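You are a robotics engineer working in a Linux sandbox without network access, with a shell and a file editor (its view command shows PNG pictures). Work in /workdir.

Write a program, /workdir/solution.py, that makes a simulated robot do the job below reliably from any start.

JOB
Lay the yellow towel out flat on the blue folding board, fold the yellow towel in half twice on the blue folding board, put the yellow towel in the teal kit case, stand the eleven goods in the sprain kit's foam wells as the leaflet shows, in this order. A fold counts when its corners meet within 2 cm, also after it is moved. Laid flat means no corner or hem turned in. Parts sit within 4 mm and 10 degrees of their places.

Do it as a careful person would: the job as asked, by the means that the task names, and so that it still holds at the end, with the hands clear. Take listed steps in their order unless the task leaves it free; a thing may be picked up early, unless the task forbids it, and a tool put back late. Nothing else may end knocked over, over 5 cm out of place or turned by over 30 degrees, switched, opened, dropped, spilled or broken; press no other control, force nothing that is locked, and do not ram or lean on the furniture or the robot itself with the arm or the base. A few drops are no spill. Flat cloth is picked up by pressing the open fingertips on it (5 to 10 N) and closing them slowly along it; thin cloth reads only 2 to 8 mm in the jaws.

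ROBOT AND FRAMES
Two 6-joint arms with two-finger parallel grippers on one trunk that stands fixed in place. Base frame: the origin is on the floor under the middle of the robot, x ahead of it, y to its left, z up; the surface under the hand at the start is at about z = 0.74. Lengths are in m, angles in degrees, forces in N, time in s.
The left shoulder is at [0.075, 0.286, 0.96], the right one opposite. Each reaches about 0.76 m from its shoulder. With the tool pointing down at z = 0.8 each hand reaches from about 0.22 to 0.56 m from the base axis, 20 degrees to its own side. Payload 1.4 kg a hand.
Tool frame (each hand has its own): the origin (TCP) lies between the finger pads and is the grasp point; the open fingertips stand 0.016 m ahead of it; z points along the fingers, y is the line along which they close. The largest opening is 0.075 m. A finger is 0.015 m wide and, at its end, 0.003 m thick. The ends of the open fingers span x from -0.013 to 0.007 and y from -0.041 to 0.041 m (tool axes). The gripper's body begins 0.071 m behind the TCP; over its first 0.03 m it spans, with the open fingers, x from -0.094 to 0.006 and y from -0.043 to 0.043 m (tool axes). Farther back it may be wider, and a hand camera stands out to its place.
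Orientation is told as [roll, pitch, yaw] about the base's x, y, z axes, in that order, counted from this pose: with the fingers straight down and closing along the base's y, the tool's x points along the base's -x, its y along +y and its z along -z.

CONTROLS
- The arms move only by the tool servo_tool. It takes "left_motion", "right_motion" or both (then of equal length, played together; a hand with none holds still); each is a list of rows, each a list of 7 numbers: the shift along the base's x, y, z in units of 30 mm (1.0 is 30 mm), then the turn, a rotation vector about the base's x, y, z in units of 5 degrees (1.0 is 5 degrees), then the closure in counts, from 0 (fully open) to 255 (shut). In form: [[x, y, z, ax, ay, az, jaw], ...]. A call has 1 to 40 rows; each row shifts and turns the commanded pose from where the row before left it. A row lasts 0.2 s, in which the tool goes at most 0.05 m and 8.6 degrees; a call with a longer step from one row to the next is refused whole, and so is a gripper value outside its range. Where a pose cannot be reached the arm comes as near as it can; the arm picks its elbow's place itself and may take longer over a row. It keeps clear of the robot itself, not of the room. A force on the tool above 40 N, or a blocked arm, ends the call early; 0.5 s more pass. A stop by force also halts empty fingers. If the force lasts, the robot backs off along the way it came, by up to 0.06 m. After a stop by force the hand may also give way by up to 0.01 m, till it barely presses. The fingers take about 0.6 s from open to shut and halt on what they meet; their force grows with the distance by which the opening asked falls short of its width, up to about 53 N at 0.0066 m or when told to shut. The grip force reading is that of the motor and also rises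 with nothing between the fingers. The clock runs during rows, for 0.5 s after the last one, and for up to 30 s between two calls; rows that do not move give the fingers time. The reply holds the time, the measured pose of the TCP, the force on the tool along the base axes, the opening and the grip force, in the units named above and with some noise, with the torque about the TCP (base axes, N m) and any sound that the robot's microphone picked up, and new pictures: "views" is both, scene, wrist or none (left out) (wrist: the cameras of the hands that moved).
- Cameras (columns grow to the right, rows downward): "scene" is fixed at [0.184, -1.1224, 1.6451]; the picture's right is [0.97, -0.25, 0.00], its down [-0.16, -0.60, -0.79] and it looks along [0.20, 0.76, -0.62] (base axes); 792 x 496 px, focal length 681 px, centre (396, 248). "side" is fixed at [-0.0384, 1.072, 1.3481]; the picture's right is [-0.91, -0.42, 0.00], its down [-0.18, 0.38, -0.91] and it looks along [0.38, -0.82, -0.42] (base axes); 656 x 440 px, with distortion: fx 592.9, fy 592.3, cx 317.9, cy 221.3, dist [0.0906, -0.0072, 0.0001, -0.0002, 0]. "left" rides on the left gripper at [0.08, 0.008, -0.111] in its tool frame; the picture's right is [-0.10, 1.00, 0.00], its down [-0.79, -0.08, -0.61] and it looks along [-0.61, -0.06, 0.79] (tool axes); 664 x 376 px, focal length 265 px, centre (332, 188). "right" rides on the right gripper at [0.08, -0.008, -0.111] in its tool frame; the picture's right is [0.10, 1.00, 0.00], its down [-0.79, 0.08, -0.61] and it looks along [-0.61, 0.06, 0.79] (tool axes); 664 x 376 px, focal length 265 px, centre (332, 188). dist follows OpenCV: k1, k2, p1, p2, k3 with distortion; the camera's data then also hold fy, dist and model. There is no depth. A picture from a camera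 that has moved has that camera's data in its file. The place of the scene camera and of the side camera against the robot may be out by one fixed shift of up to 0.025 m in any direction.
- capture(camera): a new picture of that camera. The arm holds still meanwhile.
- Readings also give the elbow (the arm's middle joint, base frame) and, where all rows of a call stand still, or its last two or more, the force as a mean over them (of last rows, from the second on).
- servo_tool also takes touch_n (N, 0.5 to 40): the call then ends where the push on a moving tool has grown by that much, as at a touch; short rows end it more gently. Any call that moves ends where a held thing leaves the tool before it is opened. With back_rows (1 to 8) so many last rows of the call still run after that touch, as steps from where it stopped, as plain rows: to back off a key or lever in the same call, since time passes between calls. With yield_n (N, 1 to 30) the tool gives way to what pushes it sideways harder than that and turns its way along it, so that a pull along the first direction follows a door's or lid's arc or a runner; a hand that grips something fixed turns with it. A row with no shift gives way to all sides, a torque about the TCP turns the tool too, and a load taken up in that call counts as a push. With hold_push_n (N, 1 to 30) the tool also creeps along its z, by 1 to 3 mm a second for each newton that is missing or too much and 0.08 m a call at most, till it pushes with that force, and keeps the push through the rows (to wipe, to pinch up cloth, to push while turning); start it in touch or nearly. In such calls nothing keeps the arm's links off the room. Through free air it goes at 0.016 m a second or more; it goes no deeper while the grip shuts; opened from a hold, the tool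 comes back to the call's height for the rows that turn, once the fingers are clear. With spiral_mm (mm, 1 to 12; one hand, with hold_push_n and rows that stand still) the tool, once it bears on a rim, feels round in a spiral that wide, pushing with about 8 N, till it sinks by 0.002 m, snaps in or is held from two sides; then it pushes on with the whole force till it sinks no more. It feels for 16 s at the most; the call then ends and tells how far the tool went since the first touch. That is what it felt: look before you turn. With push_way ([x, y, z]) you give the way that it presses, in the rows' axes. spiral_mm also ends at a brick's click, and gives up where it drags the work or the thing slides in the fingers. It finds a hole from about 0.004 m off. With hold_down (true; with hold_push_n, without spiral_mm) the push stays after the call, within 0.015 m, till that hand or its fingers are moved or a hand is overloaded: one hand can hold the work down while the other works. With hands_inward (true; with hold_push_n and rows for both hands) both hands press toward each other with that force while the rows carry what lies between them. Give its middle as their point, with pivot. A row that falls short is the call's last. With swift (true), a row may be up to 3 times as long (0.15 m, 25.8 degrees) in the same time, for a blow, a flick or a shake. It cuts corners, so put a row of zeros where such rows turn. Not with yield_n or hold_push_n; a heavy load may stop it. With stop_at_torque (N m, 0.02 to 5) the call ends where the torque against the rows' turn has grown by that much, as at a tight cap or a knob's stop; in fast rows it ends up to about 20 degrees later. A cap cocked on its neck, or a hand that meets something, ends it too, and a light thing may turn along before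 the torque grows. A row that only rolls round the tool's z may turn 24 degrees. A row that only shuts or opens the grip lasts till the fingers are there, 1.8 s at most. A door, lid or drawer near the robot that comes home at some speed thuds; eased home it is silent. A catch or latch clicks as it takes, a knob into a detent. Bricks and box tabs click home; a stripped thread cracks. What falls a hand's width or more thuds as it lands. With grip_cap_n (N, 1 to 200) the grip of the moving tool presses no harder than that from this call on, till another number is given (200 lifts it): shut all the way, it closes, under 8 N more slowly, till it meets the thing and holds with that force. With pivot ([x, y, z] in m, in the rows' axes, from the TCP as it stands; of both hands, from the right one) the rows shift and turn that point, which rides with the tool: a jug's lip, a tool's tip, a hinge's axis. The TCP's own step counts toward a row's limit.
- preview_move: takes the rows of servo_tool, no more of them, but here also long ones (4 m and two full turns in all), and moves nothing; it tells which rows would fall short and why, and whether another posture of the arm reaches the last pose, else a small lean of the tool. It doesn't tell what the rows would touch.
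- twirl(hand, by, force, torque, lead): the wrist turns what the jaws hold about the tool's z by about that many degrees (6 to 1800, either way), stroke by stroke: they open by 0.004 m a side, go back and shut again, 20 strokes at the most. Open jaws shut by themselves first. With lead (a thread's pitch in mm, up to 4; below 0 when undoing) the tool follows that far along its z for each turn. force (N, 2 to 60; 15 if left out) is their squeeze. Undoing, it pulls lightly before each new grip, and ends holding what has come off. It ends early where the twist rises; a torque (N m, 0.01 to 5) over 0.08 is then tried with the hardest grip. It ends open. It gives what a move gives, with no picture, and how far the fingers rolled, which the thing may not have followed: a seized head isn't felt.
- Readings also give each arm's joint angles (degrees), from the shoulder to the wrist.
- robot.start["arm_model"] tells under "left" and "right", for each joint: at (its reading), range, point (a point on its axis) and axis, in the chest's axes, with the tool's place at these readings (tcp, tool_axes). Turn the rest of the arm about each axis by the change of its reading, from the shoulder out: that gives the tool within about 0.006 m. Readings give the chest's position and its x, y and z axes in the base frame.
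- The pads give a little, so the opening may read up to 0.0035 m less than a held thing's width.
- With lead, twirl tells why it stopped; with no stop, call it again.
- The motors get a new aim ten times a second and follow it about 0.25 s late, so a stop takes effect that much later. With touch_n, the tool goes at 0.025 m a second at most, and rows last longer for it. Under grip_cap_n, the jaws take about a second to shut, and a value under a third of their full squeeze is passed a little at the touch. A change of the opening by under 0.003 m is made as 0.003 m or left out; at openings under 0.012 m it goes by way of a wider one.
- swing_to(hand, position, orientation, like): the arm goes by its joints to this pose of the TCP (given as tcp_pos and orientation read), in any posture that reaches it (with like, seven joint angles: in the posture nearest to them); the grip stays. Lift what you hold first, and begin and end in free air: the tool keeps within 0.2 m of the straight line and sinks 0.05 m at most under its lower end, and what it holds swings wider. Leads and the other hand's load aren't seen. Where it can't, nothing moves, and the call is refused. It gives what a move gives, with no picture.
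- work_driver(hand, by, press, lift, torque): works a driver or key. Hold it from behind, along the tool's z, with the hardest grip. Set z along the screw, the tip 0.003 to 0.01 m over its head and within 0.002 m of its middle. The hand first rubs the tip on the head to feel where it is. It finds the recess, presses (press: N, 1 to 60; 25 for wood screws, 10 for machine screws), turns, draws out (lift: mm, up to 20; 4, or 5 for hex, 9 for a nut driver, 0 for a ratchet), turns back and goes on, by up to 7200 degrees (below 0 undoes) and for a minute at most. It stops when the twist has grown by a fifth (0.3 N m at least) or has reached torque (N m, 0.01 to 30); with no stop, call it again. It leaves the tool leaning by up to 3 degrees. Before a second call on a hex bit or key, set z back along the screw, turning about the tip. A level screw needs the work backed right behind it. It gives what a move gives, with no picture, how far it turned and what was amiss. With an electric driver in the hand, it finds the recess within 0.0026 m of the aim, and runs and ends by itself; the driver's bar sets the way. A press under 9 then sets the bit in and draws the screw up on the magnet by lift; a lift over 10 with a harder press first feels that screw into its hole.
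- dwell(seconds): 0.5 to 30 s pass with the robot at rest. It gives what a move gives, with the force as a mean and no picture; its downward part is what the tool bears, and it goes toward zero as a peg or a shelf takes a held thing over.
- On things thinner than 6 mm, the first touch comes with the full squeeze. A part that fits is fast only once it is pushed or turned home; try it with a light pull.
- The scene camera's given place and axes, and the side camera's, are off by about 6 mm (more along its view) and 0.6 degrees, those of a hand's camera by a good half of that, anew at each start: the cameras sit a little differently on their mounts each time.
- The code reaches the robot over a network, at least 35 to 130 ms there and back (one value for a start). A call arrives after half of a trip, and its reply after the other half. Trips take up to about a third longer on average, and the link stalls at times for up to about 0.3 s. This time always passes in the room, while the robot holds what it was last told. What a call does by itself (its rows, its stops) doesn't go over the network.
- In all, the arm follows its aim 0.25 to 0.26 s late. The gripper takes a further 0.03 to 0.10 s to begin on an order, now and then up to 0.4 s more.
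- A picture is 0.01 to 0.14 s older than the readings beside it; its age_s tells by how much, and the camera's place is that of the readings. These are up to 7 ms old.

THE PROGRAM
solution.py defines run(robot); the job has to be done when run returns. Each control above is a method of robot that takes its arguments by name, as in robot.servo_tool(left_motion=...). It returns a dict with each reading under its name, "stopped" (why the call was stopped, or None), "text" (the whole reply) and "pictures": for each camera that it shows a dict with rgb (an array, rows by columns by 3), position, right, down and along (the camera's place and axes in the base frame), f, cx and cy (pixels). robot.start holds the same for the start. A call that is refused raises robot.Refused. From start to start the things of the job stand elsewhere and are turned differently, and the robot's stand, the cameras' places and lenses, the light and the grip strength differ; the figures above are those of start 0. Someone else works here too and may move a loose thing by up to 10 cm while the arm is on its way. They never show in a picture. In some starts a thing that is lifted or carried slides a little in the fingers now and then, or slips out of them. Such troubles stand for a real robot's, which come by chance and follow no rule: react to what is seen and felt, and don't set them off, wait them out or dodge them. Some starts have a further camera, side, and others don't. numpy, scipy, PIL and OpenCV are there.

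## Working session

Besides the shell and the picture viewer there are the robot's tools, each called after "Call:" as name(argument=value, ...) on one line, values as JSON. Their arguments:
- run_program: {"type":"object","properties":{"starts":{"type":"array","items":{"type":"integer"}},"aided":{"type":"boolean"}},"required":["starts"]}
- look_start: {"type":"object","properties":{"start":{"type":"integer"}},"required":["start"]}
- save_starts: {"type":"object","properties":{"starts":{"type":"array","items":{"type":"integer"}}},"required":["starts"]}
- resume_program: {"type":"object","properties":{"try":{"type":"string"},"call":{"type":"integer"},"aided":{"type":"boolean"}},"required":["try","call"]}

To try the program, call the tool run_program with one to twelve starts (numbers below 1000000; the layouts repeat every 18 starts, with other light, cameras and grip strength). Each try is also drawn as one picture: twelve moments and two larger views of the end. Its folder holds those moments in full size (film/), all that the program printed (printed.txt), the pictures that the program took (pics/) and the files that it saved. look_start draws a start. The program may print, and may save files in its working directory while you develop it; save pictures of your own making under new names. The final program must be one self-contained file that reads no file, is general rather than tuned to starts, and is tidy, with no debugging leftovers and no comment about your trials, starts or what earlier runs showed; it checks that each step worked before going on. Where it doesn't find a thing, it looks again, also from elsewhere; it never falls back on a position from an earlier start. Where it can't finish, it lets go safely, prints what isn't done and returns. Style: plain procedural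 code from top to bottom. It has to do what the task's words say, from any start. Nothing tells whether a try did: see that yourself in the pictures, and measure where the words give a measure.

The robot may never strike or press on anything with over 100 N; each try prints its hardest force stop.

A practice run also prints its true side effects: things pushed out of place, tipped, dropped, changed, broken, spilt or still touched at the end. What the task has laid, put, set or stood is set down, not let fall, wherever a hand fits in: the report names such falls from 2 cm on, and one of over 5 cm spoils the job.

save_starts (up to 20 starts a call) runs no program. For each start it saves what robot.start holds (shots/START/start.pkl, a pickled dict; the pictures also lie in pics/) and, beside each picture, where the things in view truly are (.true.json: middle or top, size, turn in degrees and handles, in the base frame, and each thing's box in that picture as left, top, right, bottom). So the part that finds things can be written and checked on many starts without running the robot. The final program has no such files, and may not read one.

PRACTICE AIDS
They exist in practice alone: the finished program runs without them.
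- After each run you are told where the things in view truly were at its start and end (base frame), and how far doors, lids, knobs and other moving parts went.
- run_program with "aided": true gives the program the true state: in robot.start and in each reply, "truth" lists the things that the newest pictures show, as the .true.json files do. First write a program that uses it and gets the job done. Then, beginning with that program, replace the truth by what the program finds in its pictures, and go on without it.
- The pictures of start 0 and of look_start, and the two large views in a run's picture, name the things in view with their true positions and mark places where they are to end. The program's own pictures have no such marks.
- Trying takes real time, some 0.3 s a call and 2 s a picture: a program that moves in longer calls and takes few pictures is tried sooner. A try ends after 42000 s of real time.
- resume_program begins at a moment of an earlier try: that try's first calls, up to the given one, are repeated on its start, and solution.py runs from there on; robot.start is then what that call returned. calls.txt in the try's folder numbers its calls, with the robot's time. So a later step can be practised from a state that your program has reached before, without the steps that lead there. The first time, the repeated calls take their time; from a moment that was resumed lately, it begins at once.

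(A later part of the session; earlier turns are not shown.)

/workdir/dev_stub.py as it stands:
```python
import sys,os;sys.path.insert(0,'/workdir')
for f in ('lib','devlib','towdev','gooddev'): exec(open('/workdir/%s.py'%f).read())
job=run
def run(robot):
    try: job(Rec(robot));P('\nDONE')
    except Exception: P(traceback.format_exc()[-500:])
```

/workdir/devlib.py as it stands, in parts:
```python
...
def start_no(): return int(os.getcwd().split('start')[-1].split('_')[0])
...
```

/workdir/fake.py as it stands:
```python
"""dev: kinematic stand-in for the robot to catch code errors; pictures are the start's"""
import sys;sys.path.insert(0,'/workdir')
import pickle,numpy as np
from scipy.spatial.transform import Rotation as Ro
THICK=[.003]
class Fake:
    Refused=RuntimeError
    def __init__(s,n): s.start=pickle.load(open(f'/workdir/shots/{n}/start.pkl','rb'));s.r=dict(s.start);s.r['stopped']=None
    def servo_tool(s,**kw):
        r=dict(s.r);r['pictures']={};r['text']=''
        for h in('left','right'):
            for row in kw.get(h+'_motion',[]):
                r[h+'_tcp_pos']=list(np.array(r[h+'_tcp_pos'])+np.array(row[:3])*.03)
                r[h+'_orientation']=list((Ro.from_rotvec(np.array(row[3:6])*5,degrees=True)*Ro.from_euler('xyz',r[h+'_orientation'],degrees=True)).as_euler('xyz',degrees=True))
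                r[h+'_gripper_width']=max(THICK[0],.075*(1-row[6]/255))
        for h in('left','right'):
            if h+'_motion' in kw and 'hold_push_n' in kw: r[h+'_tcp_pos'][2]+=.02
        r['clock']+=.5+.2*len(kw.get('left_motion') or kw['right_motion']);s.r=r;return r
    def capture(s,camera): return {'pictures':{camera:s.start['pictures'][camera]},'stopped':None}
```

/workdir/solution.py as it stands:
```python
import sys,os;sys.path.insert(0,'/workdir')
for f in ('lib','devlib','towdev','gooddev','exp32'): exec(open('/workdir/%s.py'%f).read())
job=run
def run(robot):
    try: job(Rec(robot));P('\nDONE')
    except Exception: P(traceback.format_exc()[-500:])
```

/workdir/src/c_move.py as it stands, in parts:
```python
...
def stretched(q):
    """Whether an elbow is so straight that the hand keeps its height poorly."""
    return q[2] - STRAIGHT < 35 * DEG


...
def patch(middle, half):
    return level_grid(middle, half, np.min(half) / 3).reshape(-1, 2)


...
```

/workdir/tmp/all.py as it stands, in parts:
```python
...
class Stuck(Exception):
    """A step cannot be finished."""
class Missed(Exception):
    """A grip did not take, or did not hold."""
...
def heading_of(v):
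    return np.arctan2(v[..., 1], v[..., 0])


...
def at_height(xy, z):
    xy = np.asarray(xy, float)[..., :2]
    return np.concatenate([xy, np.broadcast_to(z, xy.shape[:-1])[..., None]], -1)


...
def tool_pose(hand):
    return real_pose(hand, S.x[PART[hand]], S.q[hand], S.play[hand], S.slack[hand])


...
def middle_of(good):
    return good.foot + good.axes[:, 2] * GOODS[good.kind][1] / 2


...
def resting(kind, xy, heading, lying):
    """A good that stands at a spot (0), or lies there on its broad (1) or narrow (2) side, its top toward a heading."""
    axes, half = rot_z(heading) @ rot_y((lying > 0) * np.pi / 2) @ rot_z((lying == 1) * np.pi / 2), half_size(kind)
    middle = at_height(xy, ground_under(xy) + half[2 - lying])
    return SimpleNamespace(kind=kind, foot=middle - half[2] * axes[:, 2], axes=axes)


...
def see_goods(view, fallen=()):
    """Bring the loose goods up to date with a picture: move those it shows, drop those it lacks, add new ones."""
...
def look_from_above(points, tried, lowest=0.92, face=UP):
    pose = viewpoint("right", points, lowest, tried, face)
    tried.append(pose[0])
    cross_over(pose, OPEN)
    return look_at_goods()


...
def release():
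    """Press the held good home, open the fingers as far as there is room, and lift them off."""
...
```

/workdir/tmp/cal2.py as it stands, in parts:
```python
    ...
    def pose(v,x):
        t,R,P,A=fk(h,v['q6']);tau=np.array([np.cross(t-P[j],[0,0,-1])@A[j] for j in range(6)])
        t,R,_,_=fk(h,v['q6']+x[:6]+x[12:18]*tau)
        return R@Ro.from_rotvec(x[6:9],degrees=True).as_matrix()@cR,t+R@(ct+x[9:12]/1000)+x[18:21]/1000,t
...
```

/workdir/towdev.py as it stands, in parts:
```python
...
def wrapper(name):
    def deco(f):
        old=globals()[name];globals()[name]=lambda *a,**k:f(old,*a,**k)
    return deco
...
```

```bash
cd /workdir && cat > exp34.py <<'EOF'
# goods only, layout 13: repeated grips on the far box, with and without learning at full stretch
EXP=SimpleNamespace(round=0,tries=0,skip=False,on=False)
DEVG.limit=60*60
@wrapper('pack_towel')
def _(old): pass
@wrapper('learn_friction')
def _(old,hand,run,travel):
    if not(EXP.skip and stretched(S.q[hand])): old(hand,run,travel)
def vials(): return ''.join('!%s'%mm(t['centre']) for t in S.robot.truth or [] if t['name'].endswith('vial') and t['tilt']>20)
@wrapper('cross_over')
def _(old,pose,width):
    r=old(pose,width)
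    if EXP.on and pose[0][0]>.7: W('H'+mm(tool_pose('right')[0]-pose[0]))
    return r
@wrapper('glide')
def _(old,plans,*a,**k):
    r=old(plans,*a,**k)
    if EXP.on and tool_pose('right')[0][0]>.7: W('G'+mm(tool_pose('right')[0]-plans['right'][-1][0]))
    return r
@wrapper('take')
def _(old,plan):
    EXP.on=plan.good.kind=='box' and plan.good.foot[0]>.7
    if not EXP.on: return old(plan)
    EXP.skip=bool((start_no()//18+EXP.round)%2);EXP.tries+=1;W('S' if EXP.skip else 'L');old(plan)
    W('GOT',EXP.tries,vials());EXP.tries=0;EXP.round+=1
    if EXP.round<4:
        good=S.held;EXP.on=False;release();vars(good).update(vars(resting('box',middle_of(good)[:2],heading_of(good.axes[:,0]),0)),distance=np.inf);S.looked_from.clear();S.missed.clear()
        see_goods(look_from_above(at_height(patch(good.foot,.04),TABLE_Z+.03),[],.88));W(err(good),vials())
        raise Missed('again')
@wrapper('plan_for')
def _(old,index):
    if index==7: W(vials());raise Stuck('experiment over')
    return old(index)
EOF
sed "s/'gooddev')/'gooddev','exp34')/" dev_stub.py > solution.py; cat solution.py; timeout 500 python3 tmp/dryg.py 13 2>&1 | tail -22 | cut -c1-250
```

```text
import sys,os;sys.path.insert(0,'/workdir')
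for f in ('lib','devlib','towdev','gooddev','exp34'): exec(open('/workdir/%s.py'%f).read())
job=run
def run(robot):
    try: job(Rec(robot));P('\nDONE')
    except Exception: P(traceback.format_exc()[-500:])
Not done: standing the goods in their wells (experiment over).

0ban t-32 c1.0 g5 #11 see [3,2,0]0/0 w42 |11NOFIT ? |10 ? in =>  ok  ? t40 r0 
1ban t-29 c0.9 g9 #26 see [3,2,0]0/0 w42 |11 ? |11 ? in =>  ok  ? t64 r0 
2jar t-22 c0.5 g13 #41 see [3,2,0]0/0 w39 |11 ? |11 ? in =>  ok  ? t88 r0 
3can t-27 c0.7 g17 #56 see [3,2,0]0/0 w35 |11 ? |11 ? in =>  ok  ? t111 r0 
4rol t-25 c0.7 g21 #71 see [3,2,0]0/0 w42 |11 ? |11 ? in =>  ok  ? t132 r0 
5rol t-19 c0.6 g25 #86 see [3,2,0]0/0 w42 |11 ? |11 ? in =>  ok +1 ? t160 r0 
6box* t-59 c2.6 g30 #103 L H[-1,0,0] G[0,0,0] see [3,2,0]0/0 w40 GOT 1  [-6,3,0]0/0  MISSED(again) 
6box* t-57 c2.0 g32 #115 S H[-1,1,-1] G[0,0,0] see [-6,3,0]0/0 w40 GOT 1  [-16,4,0]0/0  MISSED(again) 
6box* t-57 c1.6 g34 #127 L H[-1,1,-1] G[0,0,0] see [-16,4,0]0/0 w40 GOT 1  [-25,5,0]0/0  MISSED(again) 
6box* t-54 c1.3 g36 #139 S H[-1,1,-1] G[0,0,0] see [-25,5,0]0/0 w40 GOT 1  |11 ? NEW38 bandage [342,-269] ? m0.80 NEW38 jar [296,-335] [4,28,0]0/0 m0.80 NEW38 roll [424,-246] [7,24,0]0/0 m0.80 NEW38 roll [506,-444] [-9,21,0]0/0 m0.80 
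6box t-22 c0.6 g39 #153 see ? w22 |11 ? |11 ? in =>  ok  ? t306 r0  
DONE
 14.059958457946777
```

Call:
run_program(starts=[535,553,571,589,607,625,643,661], aided=true)

```text
start 535: the program ran to its end; ended at 449 s after 192 calls; force stops 0; side effects: none; picture: runs/034_start535/film.png
truly, at the start (base frame, m): yellow towel middle [0.4, 0.268, 0.766], its own corners [[0.416, 0.35, 0.749], [0.349, 0.249, 0.748], [0.385, 0.146, 0.749], [0.476, 0.313, 0.75]], 37% lying open; blue folding board top [0.455, 0.25, 0.746], turned -90.0 degrees; teal kit case top [0.381, -0.102, 0.744], turned -87.0 degrees; teal kit case middle [0.443, -0.098, 0.752], turned -87.0 degrees; beige crepe bandage middle [0.428, -0.355, 0.765], turned 169.0 degrees; beige crepe bandage middle [0.336, -0.297, 0.765], turned -94.0 degrees; blue spray can middle [0.56, -0.351, 0.785], turned -151.0 degrees; green balm jar middle [0.295, -0.361, 0.76], turned -105.0 degrees; white strapping roll middle [0.42, -0.268, 0.752], turned -110.0 degrees; white strapping roll middle [0.518, -0.463, 0.752], turned -44.0 degrees; red plaster box middle [0.773, -0.393, 0.767], turned -15.0 degrees; pink saline vial middle [0.548, -0.252, 0.766], turned -74.0 degrees; pink saline vial middle [0.411, -0.426, 0.766], turned 146.0 degrees; pink saline vial middle [0.64, -0.323, 0.766], turned 37.0 degrees; pink saline vial middle [0.476, -0.298, 0.766], turned -127.0 degrees
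truly, at the end (base frame, m): yellow towel middle [0.4, 0.268, 0.766], its own corners [[0.416, 0.35, 0.749], [0.349, 0.249, 0.748], [0.385, 0.146, 0.749], [0.476, 0.313, 0.75]], 37% lying open; blue folding board top [0.455, 0.25, 0.746], turned -90.0 degrees; teal kit case top [0.381, -0.102, 0.744], turned -87.0 degrees; teal kit case middle [0.443, -0.098, 0.752], turned -87.0 degrees; beige crepe bandage middle [0.573, -0.012, 0.769], turned 169.0 degrees; beige crepe bandage middle [0.576, -0.065, 0.769], turned -92.0 degrees; blue spray can middle [0.58, -0.118, 0.789], turned -148.0 degrees; green balm jar middle [0.582, -0.171, 0.764], turned -147.0 degrees; white strapping roll middle [0.516, -0.067, 0.756], turned -110.0 degrees; white strapping roll middle [0.514, -0.015, 0.756], turned -42.0 degrees; red plaster box middle [0.519, -0.111, 0.771], turned -87.0 degrees; pink saline vial middle [0.548, -0.252, 0.766], turned -74.0 degrees; pink saline vial middle [0.411, -0.426, 0.766], turned 146.0 degrees; pink saline vial middle [0.64, -0.323, 0.766], turned 37.0 degrees; pink saline vial middle [0.476, -0.298, 0.766], turned -127.0 degrees
Not done: standing the goods in their wells (experiment over).

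start 553: the program ran to its end; ended at 310 s after 147 calls; force stops 0; side effects: none; picture: runs/034_start553/film.png
truly, at the start (base frame, m): yellow towel middle [0.4, 0.268, 0.766], its own corners [[0.416, 0.35, 0.749], [0.349, 0.249, 0.748], [0.385, 0.146, 0.749], [0.476, 0.313, 0.75]], 37% lying open; blue folding board top [0.455, 0.25, 0.746], turned -90.0 degrees; teal kit case top [0.381, -0.102, 0.744], turned -87.0 degrees; teal kit case middle [0.443, -0.098, 0.752], turned -87.0 degrees; beige crepe bandage middle [0.428, -0.355, 0.765], turned 169.0 degrees; beige crepe bandage middle [0.336, -0.297, 0.765], turned -94.0 degrees; blue spray can middle [0.56, -0.351, 0.785], turned -151.0 degrees; green balm jar middle [0.295, -0.361, 0.76], turned -105.0 degrees; white strapping roll middle [0.42, -0.268, 0.752], turned -110.0 degrees; white strapping roll middle [0.518, -0.463, 0.752], turned -44.0 degrees; red plaster box middle [0.773, -0.393, 0.767], turned -15.0 degrees; pink saline vial middle [0.548, -0.252, 0.766], turned -74.0 degrees; pink saline vial middle [0.411, -0.426, 0.766], turned 146.0 degrees; pink saline vial middle [0.64, -0.323, 0.766], turned 37.0 degrees; pink saline vial middle [0.476, -0.298, 0.766], turned -127.0 degrees
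truly, at the end (base frame, m): yellow towel middle [0.4, 0.268, 0.766], its own corners [[0.416, 0.35, 0.749], [0.349, 0.249, 0.748], [0.385, 0.146, 0.749], [0.476, 0.313, 0.75]], 37% lying open; blue folding board top [0.455, 0.25, 0.746], turned -90.0 degrees; teal kit case top [0.381, -0.102, 0.744], turned -87.0 degrees; teal kit case middle [0.443, -0.098, 0.752], turned -87.0 degrees; beige crepe bandage middle [0.576, -0.065, 0.769], turned 170.0 degrees; beige crepe bandage middle [0.573, -0.011, 0.769], turned -92.0 degrees; blue spray can middle [0.58, -0.118, 0.789], turned -147.0 degrees; green balm jar middle [0.583, -0.171, 0.764], turned -147.0 degrees; white strapping roll middle [0.515, -0.067, 0.756], turned -109.0 degrees; white strapping roll middle [0.513, -0.015, 0.756], turned -43.0 degrees; red plaster box middle [0.773, -0.393, 0.767], turned -15.0 degrees; pink saline vial middle [0.548, -0.252, 0.766], turned -74.0 degrees; pink saline vial middle [0.411, -0.426, 0.766], turned 146.0 degrees; pink saline vial middle [0.64, -0.323, 0.766], turned 37.0 degrees; pink saline vial middle [0.476, -0.298, 0.766], turned -127.0 degrees
Not done: standing the goods in their wells (there is no way to take the box).

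start 571: the program ran to its end; ended at 442 s after 190 calls; force stops 0; side effects: none; picture: runs/034_start571/film.png
truly, at the start (base frame, m): yellow towel middle [0.4, 0.268, 0.766], its own corners [[0.416, 0.35, 0.749], [0.349, 0.249, 0.748], [0.385, 0.146, 0.749], [0.476, 0.313, 0.75]], 37% lying open; blue folding board top [0.455, 0.25, 0.746], turned -90.0 degrees; teal kit case top [0.381, -0.102, 0.744], turned -87.0 degrees; teal kit case middle [0.443, -0.098, 0.752], turned -87.0 degrees; beige crepe bandage middle [0.428, -0.355, 0.765], turned 169.0 degrees; beige crepe bandage middle [0.336, -0.297, 0.765], turned -94.0 degrees; blue spray can middle [0.56, -0.351, 0.785], turned -151.0 degrees; green balm jar middle [0.295, -0.361, 0.76], turned -105.0 degrees; white strapping roll middle [0.42, -0.268, 0.752], turned -110.0 degrees; white strapping roll middle [0.518, -0.463, 0.752], turned -44.0 degrees; red plaster box middle [0.773, -0.393, 0.767], turned -15.0 degrees; pink saline vial middle [0.548, -0.252, 0.766], turned -74.0 degrees; pink saline vial middle [0.411, -0.426, 0.766], turned 146.0 degrees; pink saline vial middle [0.64, -0.323, 0.766], turned 37.0 degrees; pink saline vial middle [0.476, -0.298, 0.766], turned -127.0 degrees
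truly, at the end (base frame, m): yellow towel middle [0.4, 0.268, 0.766], its own corners [[0.416, 0.35, 0.749], [0.349, 0.249, 0.748], [0.385, 0.146, 0.749], [0.476, 0.313, 0.75]], 37% lying open; blue folding board top [0.455, 0.25, 0.746], turned -90.0 degrees; teal kit case top [0.381, -0.102, 0.744], turned -87.0 degrees; teal kit case middle [0.443, -0.098, 0.752], turned -87.0 degrees; beige crepe bandage middle [0.572, -0.012, 0.769], turned 170.0 degrees; beige crepe bandage middle [0.576, -0.065, 0.769], turned -93.0 degrees; blue spray can middle [0.58, -0.119, 0.789], turned -147.0 degrees; green balm jar middle [0.582, -0.171, 0.764], turned -140.0 degrees; white strapping roll middle [0.515, -0.067, 0.756], turned -109.0 degrees; white strapping roll middle [0.514, -0.015, 0.756], turned -44.0 degrees; red plaster box middle [0.775, -0.395, 0.767], turned -14.0 degrees; pink saline vial middle [0.548, -0.252, 0.766], turned -74.0 degrees; pink saline vial middle [0.411, -0.426, 0.766], turned 146.0 degrees; pink saline vial middle [0.64, -0.323, 0.766], turned 37.0 degrees; pink saline vial middle [0.476, -0.298, 0.766], turned -127.0 degrees
Not done: standing the goods in their wells (there is no way to take the box).

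start 589: the program ran to its end; ended at 275 s after 134 calls; force stops 0; side effects: none; picture: runs/034_start589/film.png
truly, at the start (base frame, m): yellow towel middle [0.4, 0.268, 0.766], its own corners [[0.416, 0.35, 0.749], [0.349, 0.249, 0.748], [0.385, 0.146, 0.749], [0.476, 0.313, 0.75]], 37% lying open; blue folding board top [0.455, 0.25, 0.746], turned -90.0 degrees; teal kit case top [0.381, -0.102, 0.744], turned -87.0 degrees; teal kit case middle [0.443, -0.098, 0.752], turned -87.0 degrees; beige crepe bandage middle [0.428, -0.355, 0.765], turned 169.0 degrees; beige crepe bandage middle [0.336, -0.297, 0.765], turned -94.0 degrees; blue spray can middle [0.56, -0.351, 0.785], turned -151.0 degrees; green balm jar middle [0.295, -0.361, 0.76], turned -105.0 degrees; white strapping roll middle [0.42, -0.268, 0.752], turned -110.0 degrees; white strapping roll middle [0.518, -0.463, 0.752], turned -44.0 degrees; red plaster box middle [0.773, -0.393, 0.767], turned -15.0 degrees; pink saline vial middle [0.548, -0.252, 0.766], turned -74.0 degrees; pink saline vial middle [0.411, -0.426, 0.766], turned 146.0 degrees; pink saline vial middle [0.64, -0.323, 0.766], turned 37.0 degrees; pink saline vial middle [0.476, -0.298, 0.766], turned -127.0 degrees
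truly, at the end (base frame, m): yellow towel middle [0.4, 0.268, 0.766], its own corners [[0.416, 0.35, 0.749], [0.349, 0.249, 0.748], [0.385, 0.146, 0.749], [0.476, 0.313, 0.75]], 37% lying open; blue folding board top [0.455, 0.25, 0.746], turned -90.0 degrees; teal kit case top [0.381, -0.102, 0.744], turned -87.0 degrees; teal kit case middle [0.443, -0.098, 0.752], turned -87.0 degrees; beige crepe bandage middle [0.576, -0.065, 0.769], turned 170.0 degrees; beige crepe bandage middle [0.573, -0.011, 0.769], turned -92.0 degrees; blue spray can middle [0.58, -0.118, 0.789], turned -148.0 degrees; green balm jar middle [0.583, -0.171, 0.764], turned -140.0 degrees; white strapping roll middle [0.516, -0.067, 0.756], turned -110.0 degrees; white strapping roll middle [0.514, -0.015, 0.756], turned -34.0 degrees; red plaster box middle [0.773, -0.393, 0.767], turned -14.0 degrees; pink saline vial middle [0.548, -0.252, 0.766], turned -74.0 degrees; pink saline vial middle [0.411, -0.426, 0.766], turned 146.0 degrees; pink saline vial middle [0.64, -0.323, 0.766], turned 37.0 degrees; pink saline vial middle [0.476, -0.298, 0.766], turned -127.0 degrees
Not done: standing the goods in their wells (there is no way to take the box).

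start 607: the program ran to its end; ended at 486 s after 208 calls; force stops 0; side effects: none; picture: runs/034_start607/film.png
truly, at the start (base frame, m): yellow towel middle [0.4, 0.268, 0.766], its own corners [[0.416, 0.35, 0.749], [0.349, 0.249, 0.748], [0.385, 0.146, 0.749], [0.476, 0.313, 0.75]], 37% lying open; blue folding board top [0.455, 0.25, 0.746], turned -90.0 degrees; teal kit case top [0.381, -0.102, 0.744], turned -87.0 degrees; teal kit case middle [0.443, -0.098, 0.752], turned -87.0 degrees; beige crepe bandage middle [0.428, -0.355, 0.765], turned 169.0 degrees; beige crepe bandage middle [0.336, -0.297, 0.765], turned -94.0 degrees; blue spray can middle [0.56, -0.351, 0.785], turned -151.0 degrees; green balm jar middle [0.295, -0.361, 0.76], turned -105.0 degrees; white strapping roll middle [0.42, -0.268, 0.752], turned -110.0 degrees; white strapping roll middle [0.518, -0.463, 0.752], turned -44.0 degrees; red plaster box middle [0.773, -0.393, 0.767], turned -15.0 degrees; pink saline vial middle [0.548, -0.252, 0.766], turned -74.0 degrees; pink saline vial middle [0.411, -0.426, 0.766], turned 146.0 degrees; pink saline vial middle [0.64, -0.323, 0.766], turned 37.0 degrees; pink saline vial middle [0.476, -0.298, 0.766], turned -127.0 degrees
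truly, at the end (base frame, m): yellow towel middle [0.4, 0.268, 0.766], its own corners [[0.416, 0.35, 0.749], [0.349, 0.249, 0.748], [0.385, 0.146, 0.749], [0.476, 0.313, 0.75]], 37% lying open; blue folding board top [0.455, 0.25, 0.746], turned -90.0 degrees; teal kit case top [0.381, -0.102, 0.744], turned -87.0 degrees; teal kit case middle [0.443, -0.099, 0.752], turned -87.0 degrees; beige crepe bandage middle [0.576, -0.065, 0.769], turned 171.0 degrees; beige crepe bandage middle [0.573, -0.011, 0.769], turned -93.0 degrees; blue spray can middle [0.58, -0.119, 0.789], turned -147.0 degrees; green balm jar middle [0.582, -0.171, 0.764], turned -140.0 degrees; white strapping roll middle [0.515, -0.067, 0.756], turned -110.0 degrees; white strapping roll middle [0.514, -0.015, 0.756], turned -42.0 degrees; red plaster box middle [0.519, -0.111, 0.771], turned -88.0 degrees; pink saline vial middle [0.548, -0.252, 0.766], turned -74.0 degrees; pink saline vial middle [0.411, -0.426, 0.766], turned 146.0 degrees; pink saline vial middle [0.64, -0.323, 0.766], turned 37.0 degrees; pink saline vial middle [0.476, -0.298, 0.766], turned -127.0 degrees
Not done: standing the goods in their wells (experiment over).

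start 625: the program ran to its end; ended at 617 s after 216 calls; force stops 0; side effects: none; picture: runs/034_start625/film.png
truly, at the start (base frame, m): yellow towel middle [0.4, 0.268, 0.766], its own corners [[0.416, 0.35, 0.749], [0.349, 0.249, 0.748], [0.385, 0.146, 0.749], [0.476, 0.313, 0.75]], 37% lying open; blue folding board top [0.455, 0.25, 0.746], turned -90.0 degrees; teal kit case top [0.381, -0.102, 0.744], turned -87.0 degrees; teal kit case middle [0.443, -0.098, 0.752], turned -87.0 degrees; beige crepe bandage middle [0.428, -0.355, 0.765], turned 169.0 degrees; beige crepe bandage middle [0.336, -0.297, 0.765], turned -94.0 degrees; blue spray can middle [0.56, -0.351, 0.785], turned -151.0 degrees; green balm jar middle [0.295, -0.361, 0.76], turned -105.0 degrees; white strapping roll middle [0.42, -0.268, 0.752], turned -110.0 degrees; white strapping roll middle [0.518, -0.463, 0.752], turned -44.0 degrees; red plaster box middle [0.773, -0.393, 0.767], turned -15.0 degrees; pink saline vial middle [0.548, -0.252, 0.766], turned -74.0 degrees; pink saline vial middle [0.411, -0.426, 0.766], turned 146.0 degrees; pink saline vial middle [0.64, -0.323, 0.766], turned 37.0 degrees; pink saline vial middle [0.476, -0.298, 0.766], turned -127.0 degrees
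truly, at the end (base frame, m): yellow towel middle [0.4, 0.268, 0.766], its own corners [[0.416, 0.35, 0.749], [0.349, 0.249, 0.748], [0.385, 0.146, 0.749], [0.476, 0.313, 0.75]], 37% lying open; blue folding board top [0.455, 0.25, 0.746], turned -90.0 degrees; teal kit case top [0.381, -0.102, 0.744], turned -87.0 degrees; teal kit case middle [0.443, -0.099, 0.752], turned -87.0 degrees; beige crepe bandage middle [0.576, -0.065, 0.769], turned 171.0 degrees; beige crepe bandage middle [0.573, -0.011, 0.769], turned -93.0 degrees; blue spray can middle [0.58, -0.119, 0.789], turned -147.0 degrees; green balm jar middle [0.582, -0.171, 0.764], turned -140.0 degrees; white strapping roll middle [0.515, -0.068, 0.756], turned -109.0 degrees; white strapping roll middle [0.513, -0.016, 0.756], turned -33.0 degrees; red plaster box middle [0.774, -0.398, 0.767], turned -21.0 degrees; pink saline vial middle [0.548, -0.252, 0.766], turned -74.0 degrees; pink saline vial middle [0.411, -0.426, 0.766], turned 146.0 degrees; pink saline vial middle [0.64, -0.323, 0.766], turned 37.0 degrees; pink saline vial middle [0.476, -0.298, 0.766], turned -127.0 degrees
   call 157 stopped: stopped in row 12 (right hand): the arm was blocked; the commanded pose is now the measured one
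   call 198 stopped: stopped in row 11 (right hand): the arm was blocked; the commanded pose is now the measured one
Not done: standing the goods in their wells (there is no way to take the box).

start 643: the program ran to its end; ended at 282 s after 141 calls; force stops 0; side effects: none; picture: runs/034_start643/film.png
truly, at the start (base frame, m): yellow towel middle [0.4, 0.268, 0.766], its own corners [[0.416, 0.35, 0.749], [0.349, 0.249, 0.748], [0.385, 0.146, 0.749], [0.476, 0.313, 0.75]], 37% lying open; blue folding board top [0.455, 0.25, 0.746], turned -90.0 degrees; teal kit case top [0.381, -0.102, 0.744], turned -87.0 degrees; teal kit case middle [0.443, -0.098, 0.752], turned -87.0 degrees; beige crepe bandage middle [0.428, -0.355, 0.765], turned 169.0 degrees; beige crepe bandage middle [0.336, -0.297, 0.765], turned -94.0 degrees; blue spray can middle [0.56, -0.351, 0.785], turned -151.0 degrees; green balm jar middle [0.295, -0.361, 0.76], turned -105.0 degrees; white strapping roll middle [0.42, -0.268, 0.752], turned -110.0 degrees; white strapping roll middle [0.518, -0.463, 0.752], turned -44.0 degrees; red plaster box middle [0.773, -0.393, 0.767], turned -15.0 degrees; pink saline vial middle [0.548, -0.252, 0.766], turned -74.0 degrees; pink saline vial middle [0.411, -0.426, 0.766], turned 146.0 degrees; pink saline vial middle [0.64, -0.323, 0.766], turned 37.0 degrees; pink saline vial middle [0.476, -0.298, 0.766], turned -127.0 degrees
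truly, at the end (base frame, m): yellow towel middle [0.4, 0.268, 0.766], its own corners [[0.416, 0.35, 0.749], [0.349, 0.249, 0.748], [0.385, 0.146, 0.749], [0.476, 0.313, 0.75]], 37% lying open; blue folding board top [0.455, 0.25, 0.746], turned -90.0 degrees; teal kit case top [0.38, -0.102, 0.744], turned -87.0 degrees; teal kit case middle [0.443, -0.099, 0.752], turned -87.0 degrees; beige crepe bandage middle [0.576, -0.066, 0.769], turned 172.0 degrees; beige crepe bandage middle [0.572, -0.012, 0.769], turned -92.0 degrees; blue spray can middle [0.579, -0.119, 0.789], turned -146.0 degrees; green balm jar middle [0.582, -0.171, 0.764], turned -140.0 degrees; white strapping roll middle [0.515, -0.067, 0.756], turned -109.0 degrees; white strapping roll middle [0.514, -0.016, 0.756], turned -34.0 degrees; red plaster box middle [0.773, -0.393, 0.767], turned -15.0 degrees; pink saline vial middle [0.548, -0.252, 0.766], turned -74.0 degrees; pink saline vial middle [0.411, -0.426, 0.766], turned 146.0 degrees; pink saline vial middle [0.64, -0.323, 0.766], turned 37.0 degrees; pink saline vial middle [0.476, -0.298, 0.766], turned -127.0 degrees
Not done: standing the goods in their wells (there is no way to take the box).

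start 661: the program ran to its end; ended at 365 s after 165 calls; force stops 0; side effects: none; picture: runs/034_start661/film.png
truly, at the start (base frame, m): yellow towel middle [0.4, 0.268, 0.766], its own corners [[0.416, 0.35, 0.749], [0.349, 0.249, 0.748], [0.385, 0.146, 0.749], [0.476, 0.313, 0.75]], 37% lying open; blue folding board top [0.455, 0.25, 0.746], turned -90.0 degrees; teal kit case top [0.381, -0.102, 0.744], turned -87.0 degrees; teal kit case middle [0.443, -0.098, 0.752], turned -87.0 degrees; beige crepe bandage middle [0.428, -0.355, 0.765], turned 169.0 degrees; beige crepe bandage middle [0.336, -0.297, 0.765], turned -94.0 degrees; blue spray can middle [0.56, -0.351, 0.785], turned -151.0 degrees; green balm jar middle [0.295, -0.361, 0.76], turned -105.0 degrees; white strapping roll middle [0.42, -0.268, 0.752], turned -110.0 degrees; white strapping roll middle [0.518, -0.463, 0.752], turned -44.0 degrees; red plaster box middle [0.773, -0.393, 0.767], turned -15.0 degrees; pink saline vial middle [0.548, -0.252, 0.766], turned -74.0 degrees; pink saline vial middle [0.411, -0.426, 0.766], turned 146.0 degrees; pink saline vial middle [0.64, -0.323, 0.766], turned 37.0 degrees; pink saline vial middle [0.476, -0.298, 0.766], turned -127.0 degrees
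truly, at the end (base frame, m): yellow towel middle [0.4, 0.268, 0.766], its own corners [[0.416, 0.35, 0.749], [0.349, 0.249, 0.748], [0.385, 0.146, 0.749], [0.476, 0.313, 0.75]], 37% lying open; blue folding board top [0.455, 0.25, 0.746], turned -90.0 degrees; teal kit case top [0.381, -0.102, 0.744], turned -87.0 degrees; teal kit case middle [0.443, -0.099, 0.752], turned -87.0 degrees; beige crepe bandage middle [0.576, -0.065, 0.769], turned 168.0 degrees; beige crepe bandage middle [0.573, -0.011, 0.769], turned -92.0 degrees; blue spray can middle [0.58, -0.117, 0.789], turned -148.0 degrees; green balm jar middle [0.583, -0.171, 0.764], turned -139.0 degrees; white strapping roll middle [0.515, -0.068, 0.756], turned -109.0 degrees; white strapping roll middle [0.514, -0.016, 0.756], turned -39.0 degrees; red plaster box middle [0.774, -0.391, 0.767], turned -14.0 degrees; pink saline vial middle [0.548, -0.252, 0.766], turned -74.0 degrees; pink saline vial middle [0.411, -0.426, 0.766], turned 146.0 degrees; pink saline vial middle [0.64, -0.323, 0.766], turned 37.0 degrees; pink saline vial middle [0.476, -0.298, 0.766], turned -127.0 degrees
Not done: standing the goods in their wells (there is no way to take the box).
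```

```bash
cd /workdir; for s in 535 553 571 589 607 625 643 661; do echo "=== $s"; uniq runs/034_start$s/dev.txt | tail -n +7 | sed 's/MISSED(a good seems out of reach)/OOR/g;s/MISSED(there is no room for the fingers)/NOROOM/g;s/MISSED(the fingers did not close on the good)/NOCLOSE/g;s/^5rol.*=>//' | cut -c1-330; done
```

```text
=== 535
  ok  [1,0,0]0/0 t221 r6 
6box* t-67 c6.4 g30 #113 S H[2,-1,2] G[4,1,10] G[5,1,10] G[4,1,10] G[2,2,1] see [1,-1,0]0/0 w39 GOT 1  [-6,-3,0]0/0  MISSED(again) 
6box* t-65 c4.3 g32 #128 L H[2,-5,3] NOROOM 
6box* t-65 c9.1 g33 #131 L H[-4,3,-7] G[1,2,0] see [2,-2,0]0/0 w39 GOT 2  [-2,1,0]0/0  MISSED(again) 
6box* t-67 c6.4 g35 #142 S H[3,-1,9] G[1,-1,7] see [0,0,0]0/0 w39 GOT 1  [-6,-2,0]0/0  MISSED(again) 
6box* t-65 c5.0 g37 #154 L H[1,-2,9] NOROOM OOR 
6box* t-67 c6.3 g39 #160 L H[3,-1,9] G[-1,0,-3] see [0,0,0]0/0 w39 GOT 2  |00 [-1,0,-3]1/1 
6box t-22 c0.5 g42 #174 see [0,-1,0]0/0 w21 |11 [0,0,-1]12/12 |11 [-1,0,0]1/1 in =>  ok +1 [1,0,0]0/0 t444 r10  
DONE
=== 553
  ok  [2,0,0]0/0 t210 r6 
6box* t-65 c4.7 g30 #109 L H[-4,1,-14] H[7,1,13] NOROOM 
6box* t-67 c6.3 g32 #114 L H[13,-1,32] H[8,-1,24] G[2,-2,8] G[3,0,11] NOCLOSE NEW34 box [759,-396] [14,-4,-16]90/0 m0.90 OOR OOR OOR OOR OOR OOR OOR OOR OOR OOR 
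DONE
=== 571
  ok  [2,0,0]0/0 t213 r6 
6box* t-65 c4.3 g32 #111 S H[-3,-2,-9] H[1,-3,-12] NOROOM {#117 [('the arm is stretched', '0.008')]} OOR 
6box* t-65 c4.1 g35 #120 S H[-2,-4,5] NOROOM OOR 
6box* t-65 c4.3 g37 #126 S H[-1,-1,0] NOROOM 
6box* t-67 c5.9 g38 #129 S H[5,-1,13] H[1,3,1] G[0,1,2] see [3,-2,0]0/0 w39 GOT 4  [-5,0,0]0/0  MISSED(again) 
6box* t-65 c4.2 g41 #142 L H[1,-2,7] G[-2,-1,-3] G[3,0,2] see [-1,1,0]0/0 w39 GOT 1  [-5,0,0]0/0  MISSED(again) 
6box* t-65 c4.4 g43 #155 S H[2,-1,7] NOROOM 
6box* t-67 c6.1 g44 #158 S H[6,3,15] H[4,1,10] G[3,3,8] NOCLOSE NEW46 box [816,-402] [14,-3,-16]90/0 m0.90 OOR OOR OOR OOR OOR OOR OOR OOR OOR OOR 
DONE
=== 589
  ok  [1,0,0]0/0 t186 r5 
6box* t-65 c4.5 g27 #101 L H[-7,-2,-17] H[-6,0,-28] G[10,-2,37] NOCLOSE NEW29 box [756,-396] [13,-4,-16]90/0 m0.91 OOR OOR OOR OOR OOR OOR OOR OOR OOR OOR 
DONE
=== 607
  ok  [2,-1,0]0/0 t198 r5 
6box* t-65 c4.4 g28 #105 S H[-4,0,-16] H[3,3,4] NOROOM 
6box* t-67 c6.1 g30 #110 S H[2,1,-6] NOROOM 
6box* t-67 c7.6 g31 #112 S H[-1,1,-8] G[-1,1,-5] see [3,-3,0]0/0 w39 GOT 3  [-3,1,0]0/0  MISSED(again) 
6box* t-65 c4.2 g33 #123 L H[1,0,6] NOROOM 
6box* t-67 c9.9 g34 #126 L H[-4,3,-11] H[-2,2,-3] G[-1,2,-2] see [0,-3,0]0/0 w38 GOT 2  [-9,-1,0]0/0  MISSED(again) 
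6box* t-62 c3.6 g37 #138 S H[-2,-2,-11] H[-5,0,-2] NOROOM 
6box* t-67 c6.4 g39 #143 S H[2,0,0] G[3,0,9] G[2,0,-2] G[-1,0,-5] see [0,-3,0]0/0 w39 GOT 2  [-4,1,0]0/0  MISSED(again) 
6box* t-65 c4.5 g41 #156 L H[1,-1,4] NOROOM 
6box* t-67 c6.4 g42 #159 L H[0,0,-1] NOROOM OOR 
6box* t-65 c4.5 g44 #164 L H[2,0,3] NOROOM 
6box* t-67 c7.9 g45 #167 L H[2,0,4] NOROOM OOR 
6box* t-65 c4.4 g47 #172 L H[0,0,7] NOROOM 
6box* t-67 c6.1 g48 #175 L H[0,-1,-4] G[-3,-1,-7] G[-1,2,-4] G[-1,-2,0] see [2,0,0]0/0 w39 GOT 6  |00 [-3,1,-3]1/1 
6box t-22 c0.5 g51 #190 see [0,-2,0]0/0 w21 |11 [1,-1,-1]11/12 |11 [0,0,0]1/2 in =>  ok +1 [1,-1,0]0/0 t481 r11  
DONE
=== 625
  ok  [2,0,0]0/0 t198 r5 
6box* t-67 c5.8 g28 #104 L H[6,-3,14] H[6,-1,11] G[1,0,6] G[6,0,14] NOCLOSE NEW30 box [766,-395] [-7,-2,0]0/0 m0.82 
6box* t-62 c4.4 g31 #117 L H[1,-2,-1] NOROOM 
6box* t-67 c6.9 g32 #120 L H[3,-3,8] G[3,-1,9] NOCLOSE NEW33 box [766,-395] [-7,-2,0]0/0 m0.82 
6box* t-62 c5.3 g34 #129 L H[1,0,-3] H[4,-2,17] NOROOM 
6box* t-67 c7.6 g36 #134 L H[-2,2,-4] G[0,-1,0] see [3,-3,0]0/0 w39 GOT 5  [-5,-1,0]0/0  MISSED(again) 
6box* t-65 c5.4 g38 #145 S H[2,-1,11] H[3,-1,8] NOROOM OOR 
6box* t-65 c6.9 g41 #153 S H[2,-2,14] {#157 12 (right hand): the arm was blocked; the commanded pos} H[-4,1,8] NOROOM OOR 
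6box* t-67 c8.3 g44 #162 S H[5,2,15] H[5,2,10] NOROOM OOR 
6box* t-67 c7.6 g47 #170 S H[5,0,14] H[2,1,1] NOROOM OOR OOR 
6box* t-67 c7.6 g51 #180 S H[3,0,6] NOROOM OOR 
6box* t-67 c6.4 g53 #186 S H[3,-1,13] H[4,0,15] NOROOM OOR 
6box* t-65 c4.7 g56 #194 S H[2,0,16] {#198 11 (right hand): the arm was blocked; the commanded pos} H[0,-3,-4] NOROOM OOR 
6box* t-67 c7.5 g59 #203 S H[3,5,9] NOROOM OOR 
6box* t-67 c8.1 g61 #209 S H[4,3,8] NOROOM OOR 
DONE
=== 643
  ok  [2,-1,0]0/0 t194 r5 
6box* t-65 c4.5 g28 #106 S H[0,-3,-4] NOROOM 
6box* t-67 c6.1 g29 #109 S H[5,-4,12] H[5,-1,9] G[5,-2,10] NOCLOSE NEW31 box [815,-395] [14,-1,-16]90/0 m0.90 OOR OOR OOR OOR OOR OOR OOR OOR OOR OOR 
DONE
=== 661
  ok  [2,0,0]0/0 t195 r5 
6box* t-67 c7.2 g29 #106 L H[4,-3,4] NOROOM OOR 
6box* t-62 c3.6 g31 #112 L H[2,-3,10] H[0,3,0] NOROOM 
6box* t-67 c6.3 g33 #117 L H[-1,-3,-1] G[1,2,3] see [3,-3,0]0/0 w39 GOT 3  [-7,-1,0]0/0  MISSED(again) 
6box* t-65 c4.1 g35 #128 S H[2,-3,11] H[-2,0,1] NOROOM 
6box* t-67 c6.2 g37 #133 S H[3,-2,14] H[3,0,8] G[2,-2,11] NOCLOSE NEW39 box [758,-393] [13,-4,-16]90/0 m0.90 OOR OOR OOR OOR OOR OOR OOR OOR OOR OOR 
DONE
```

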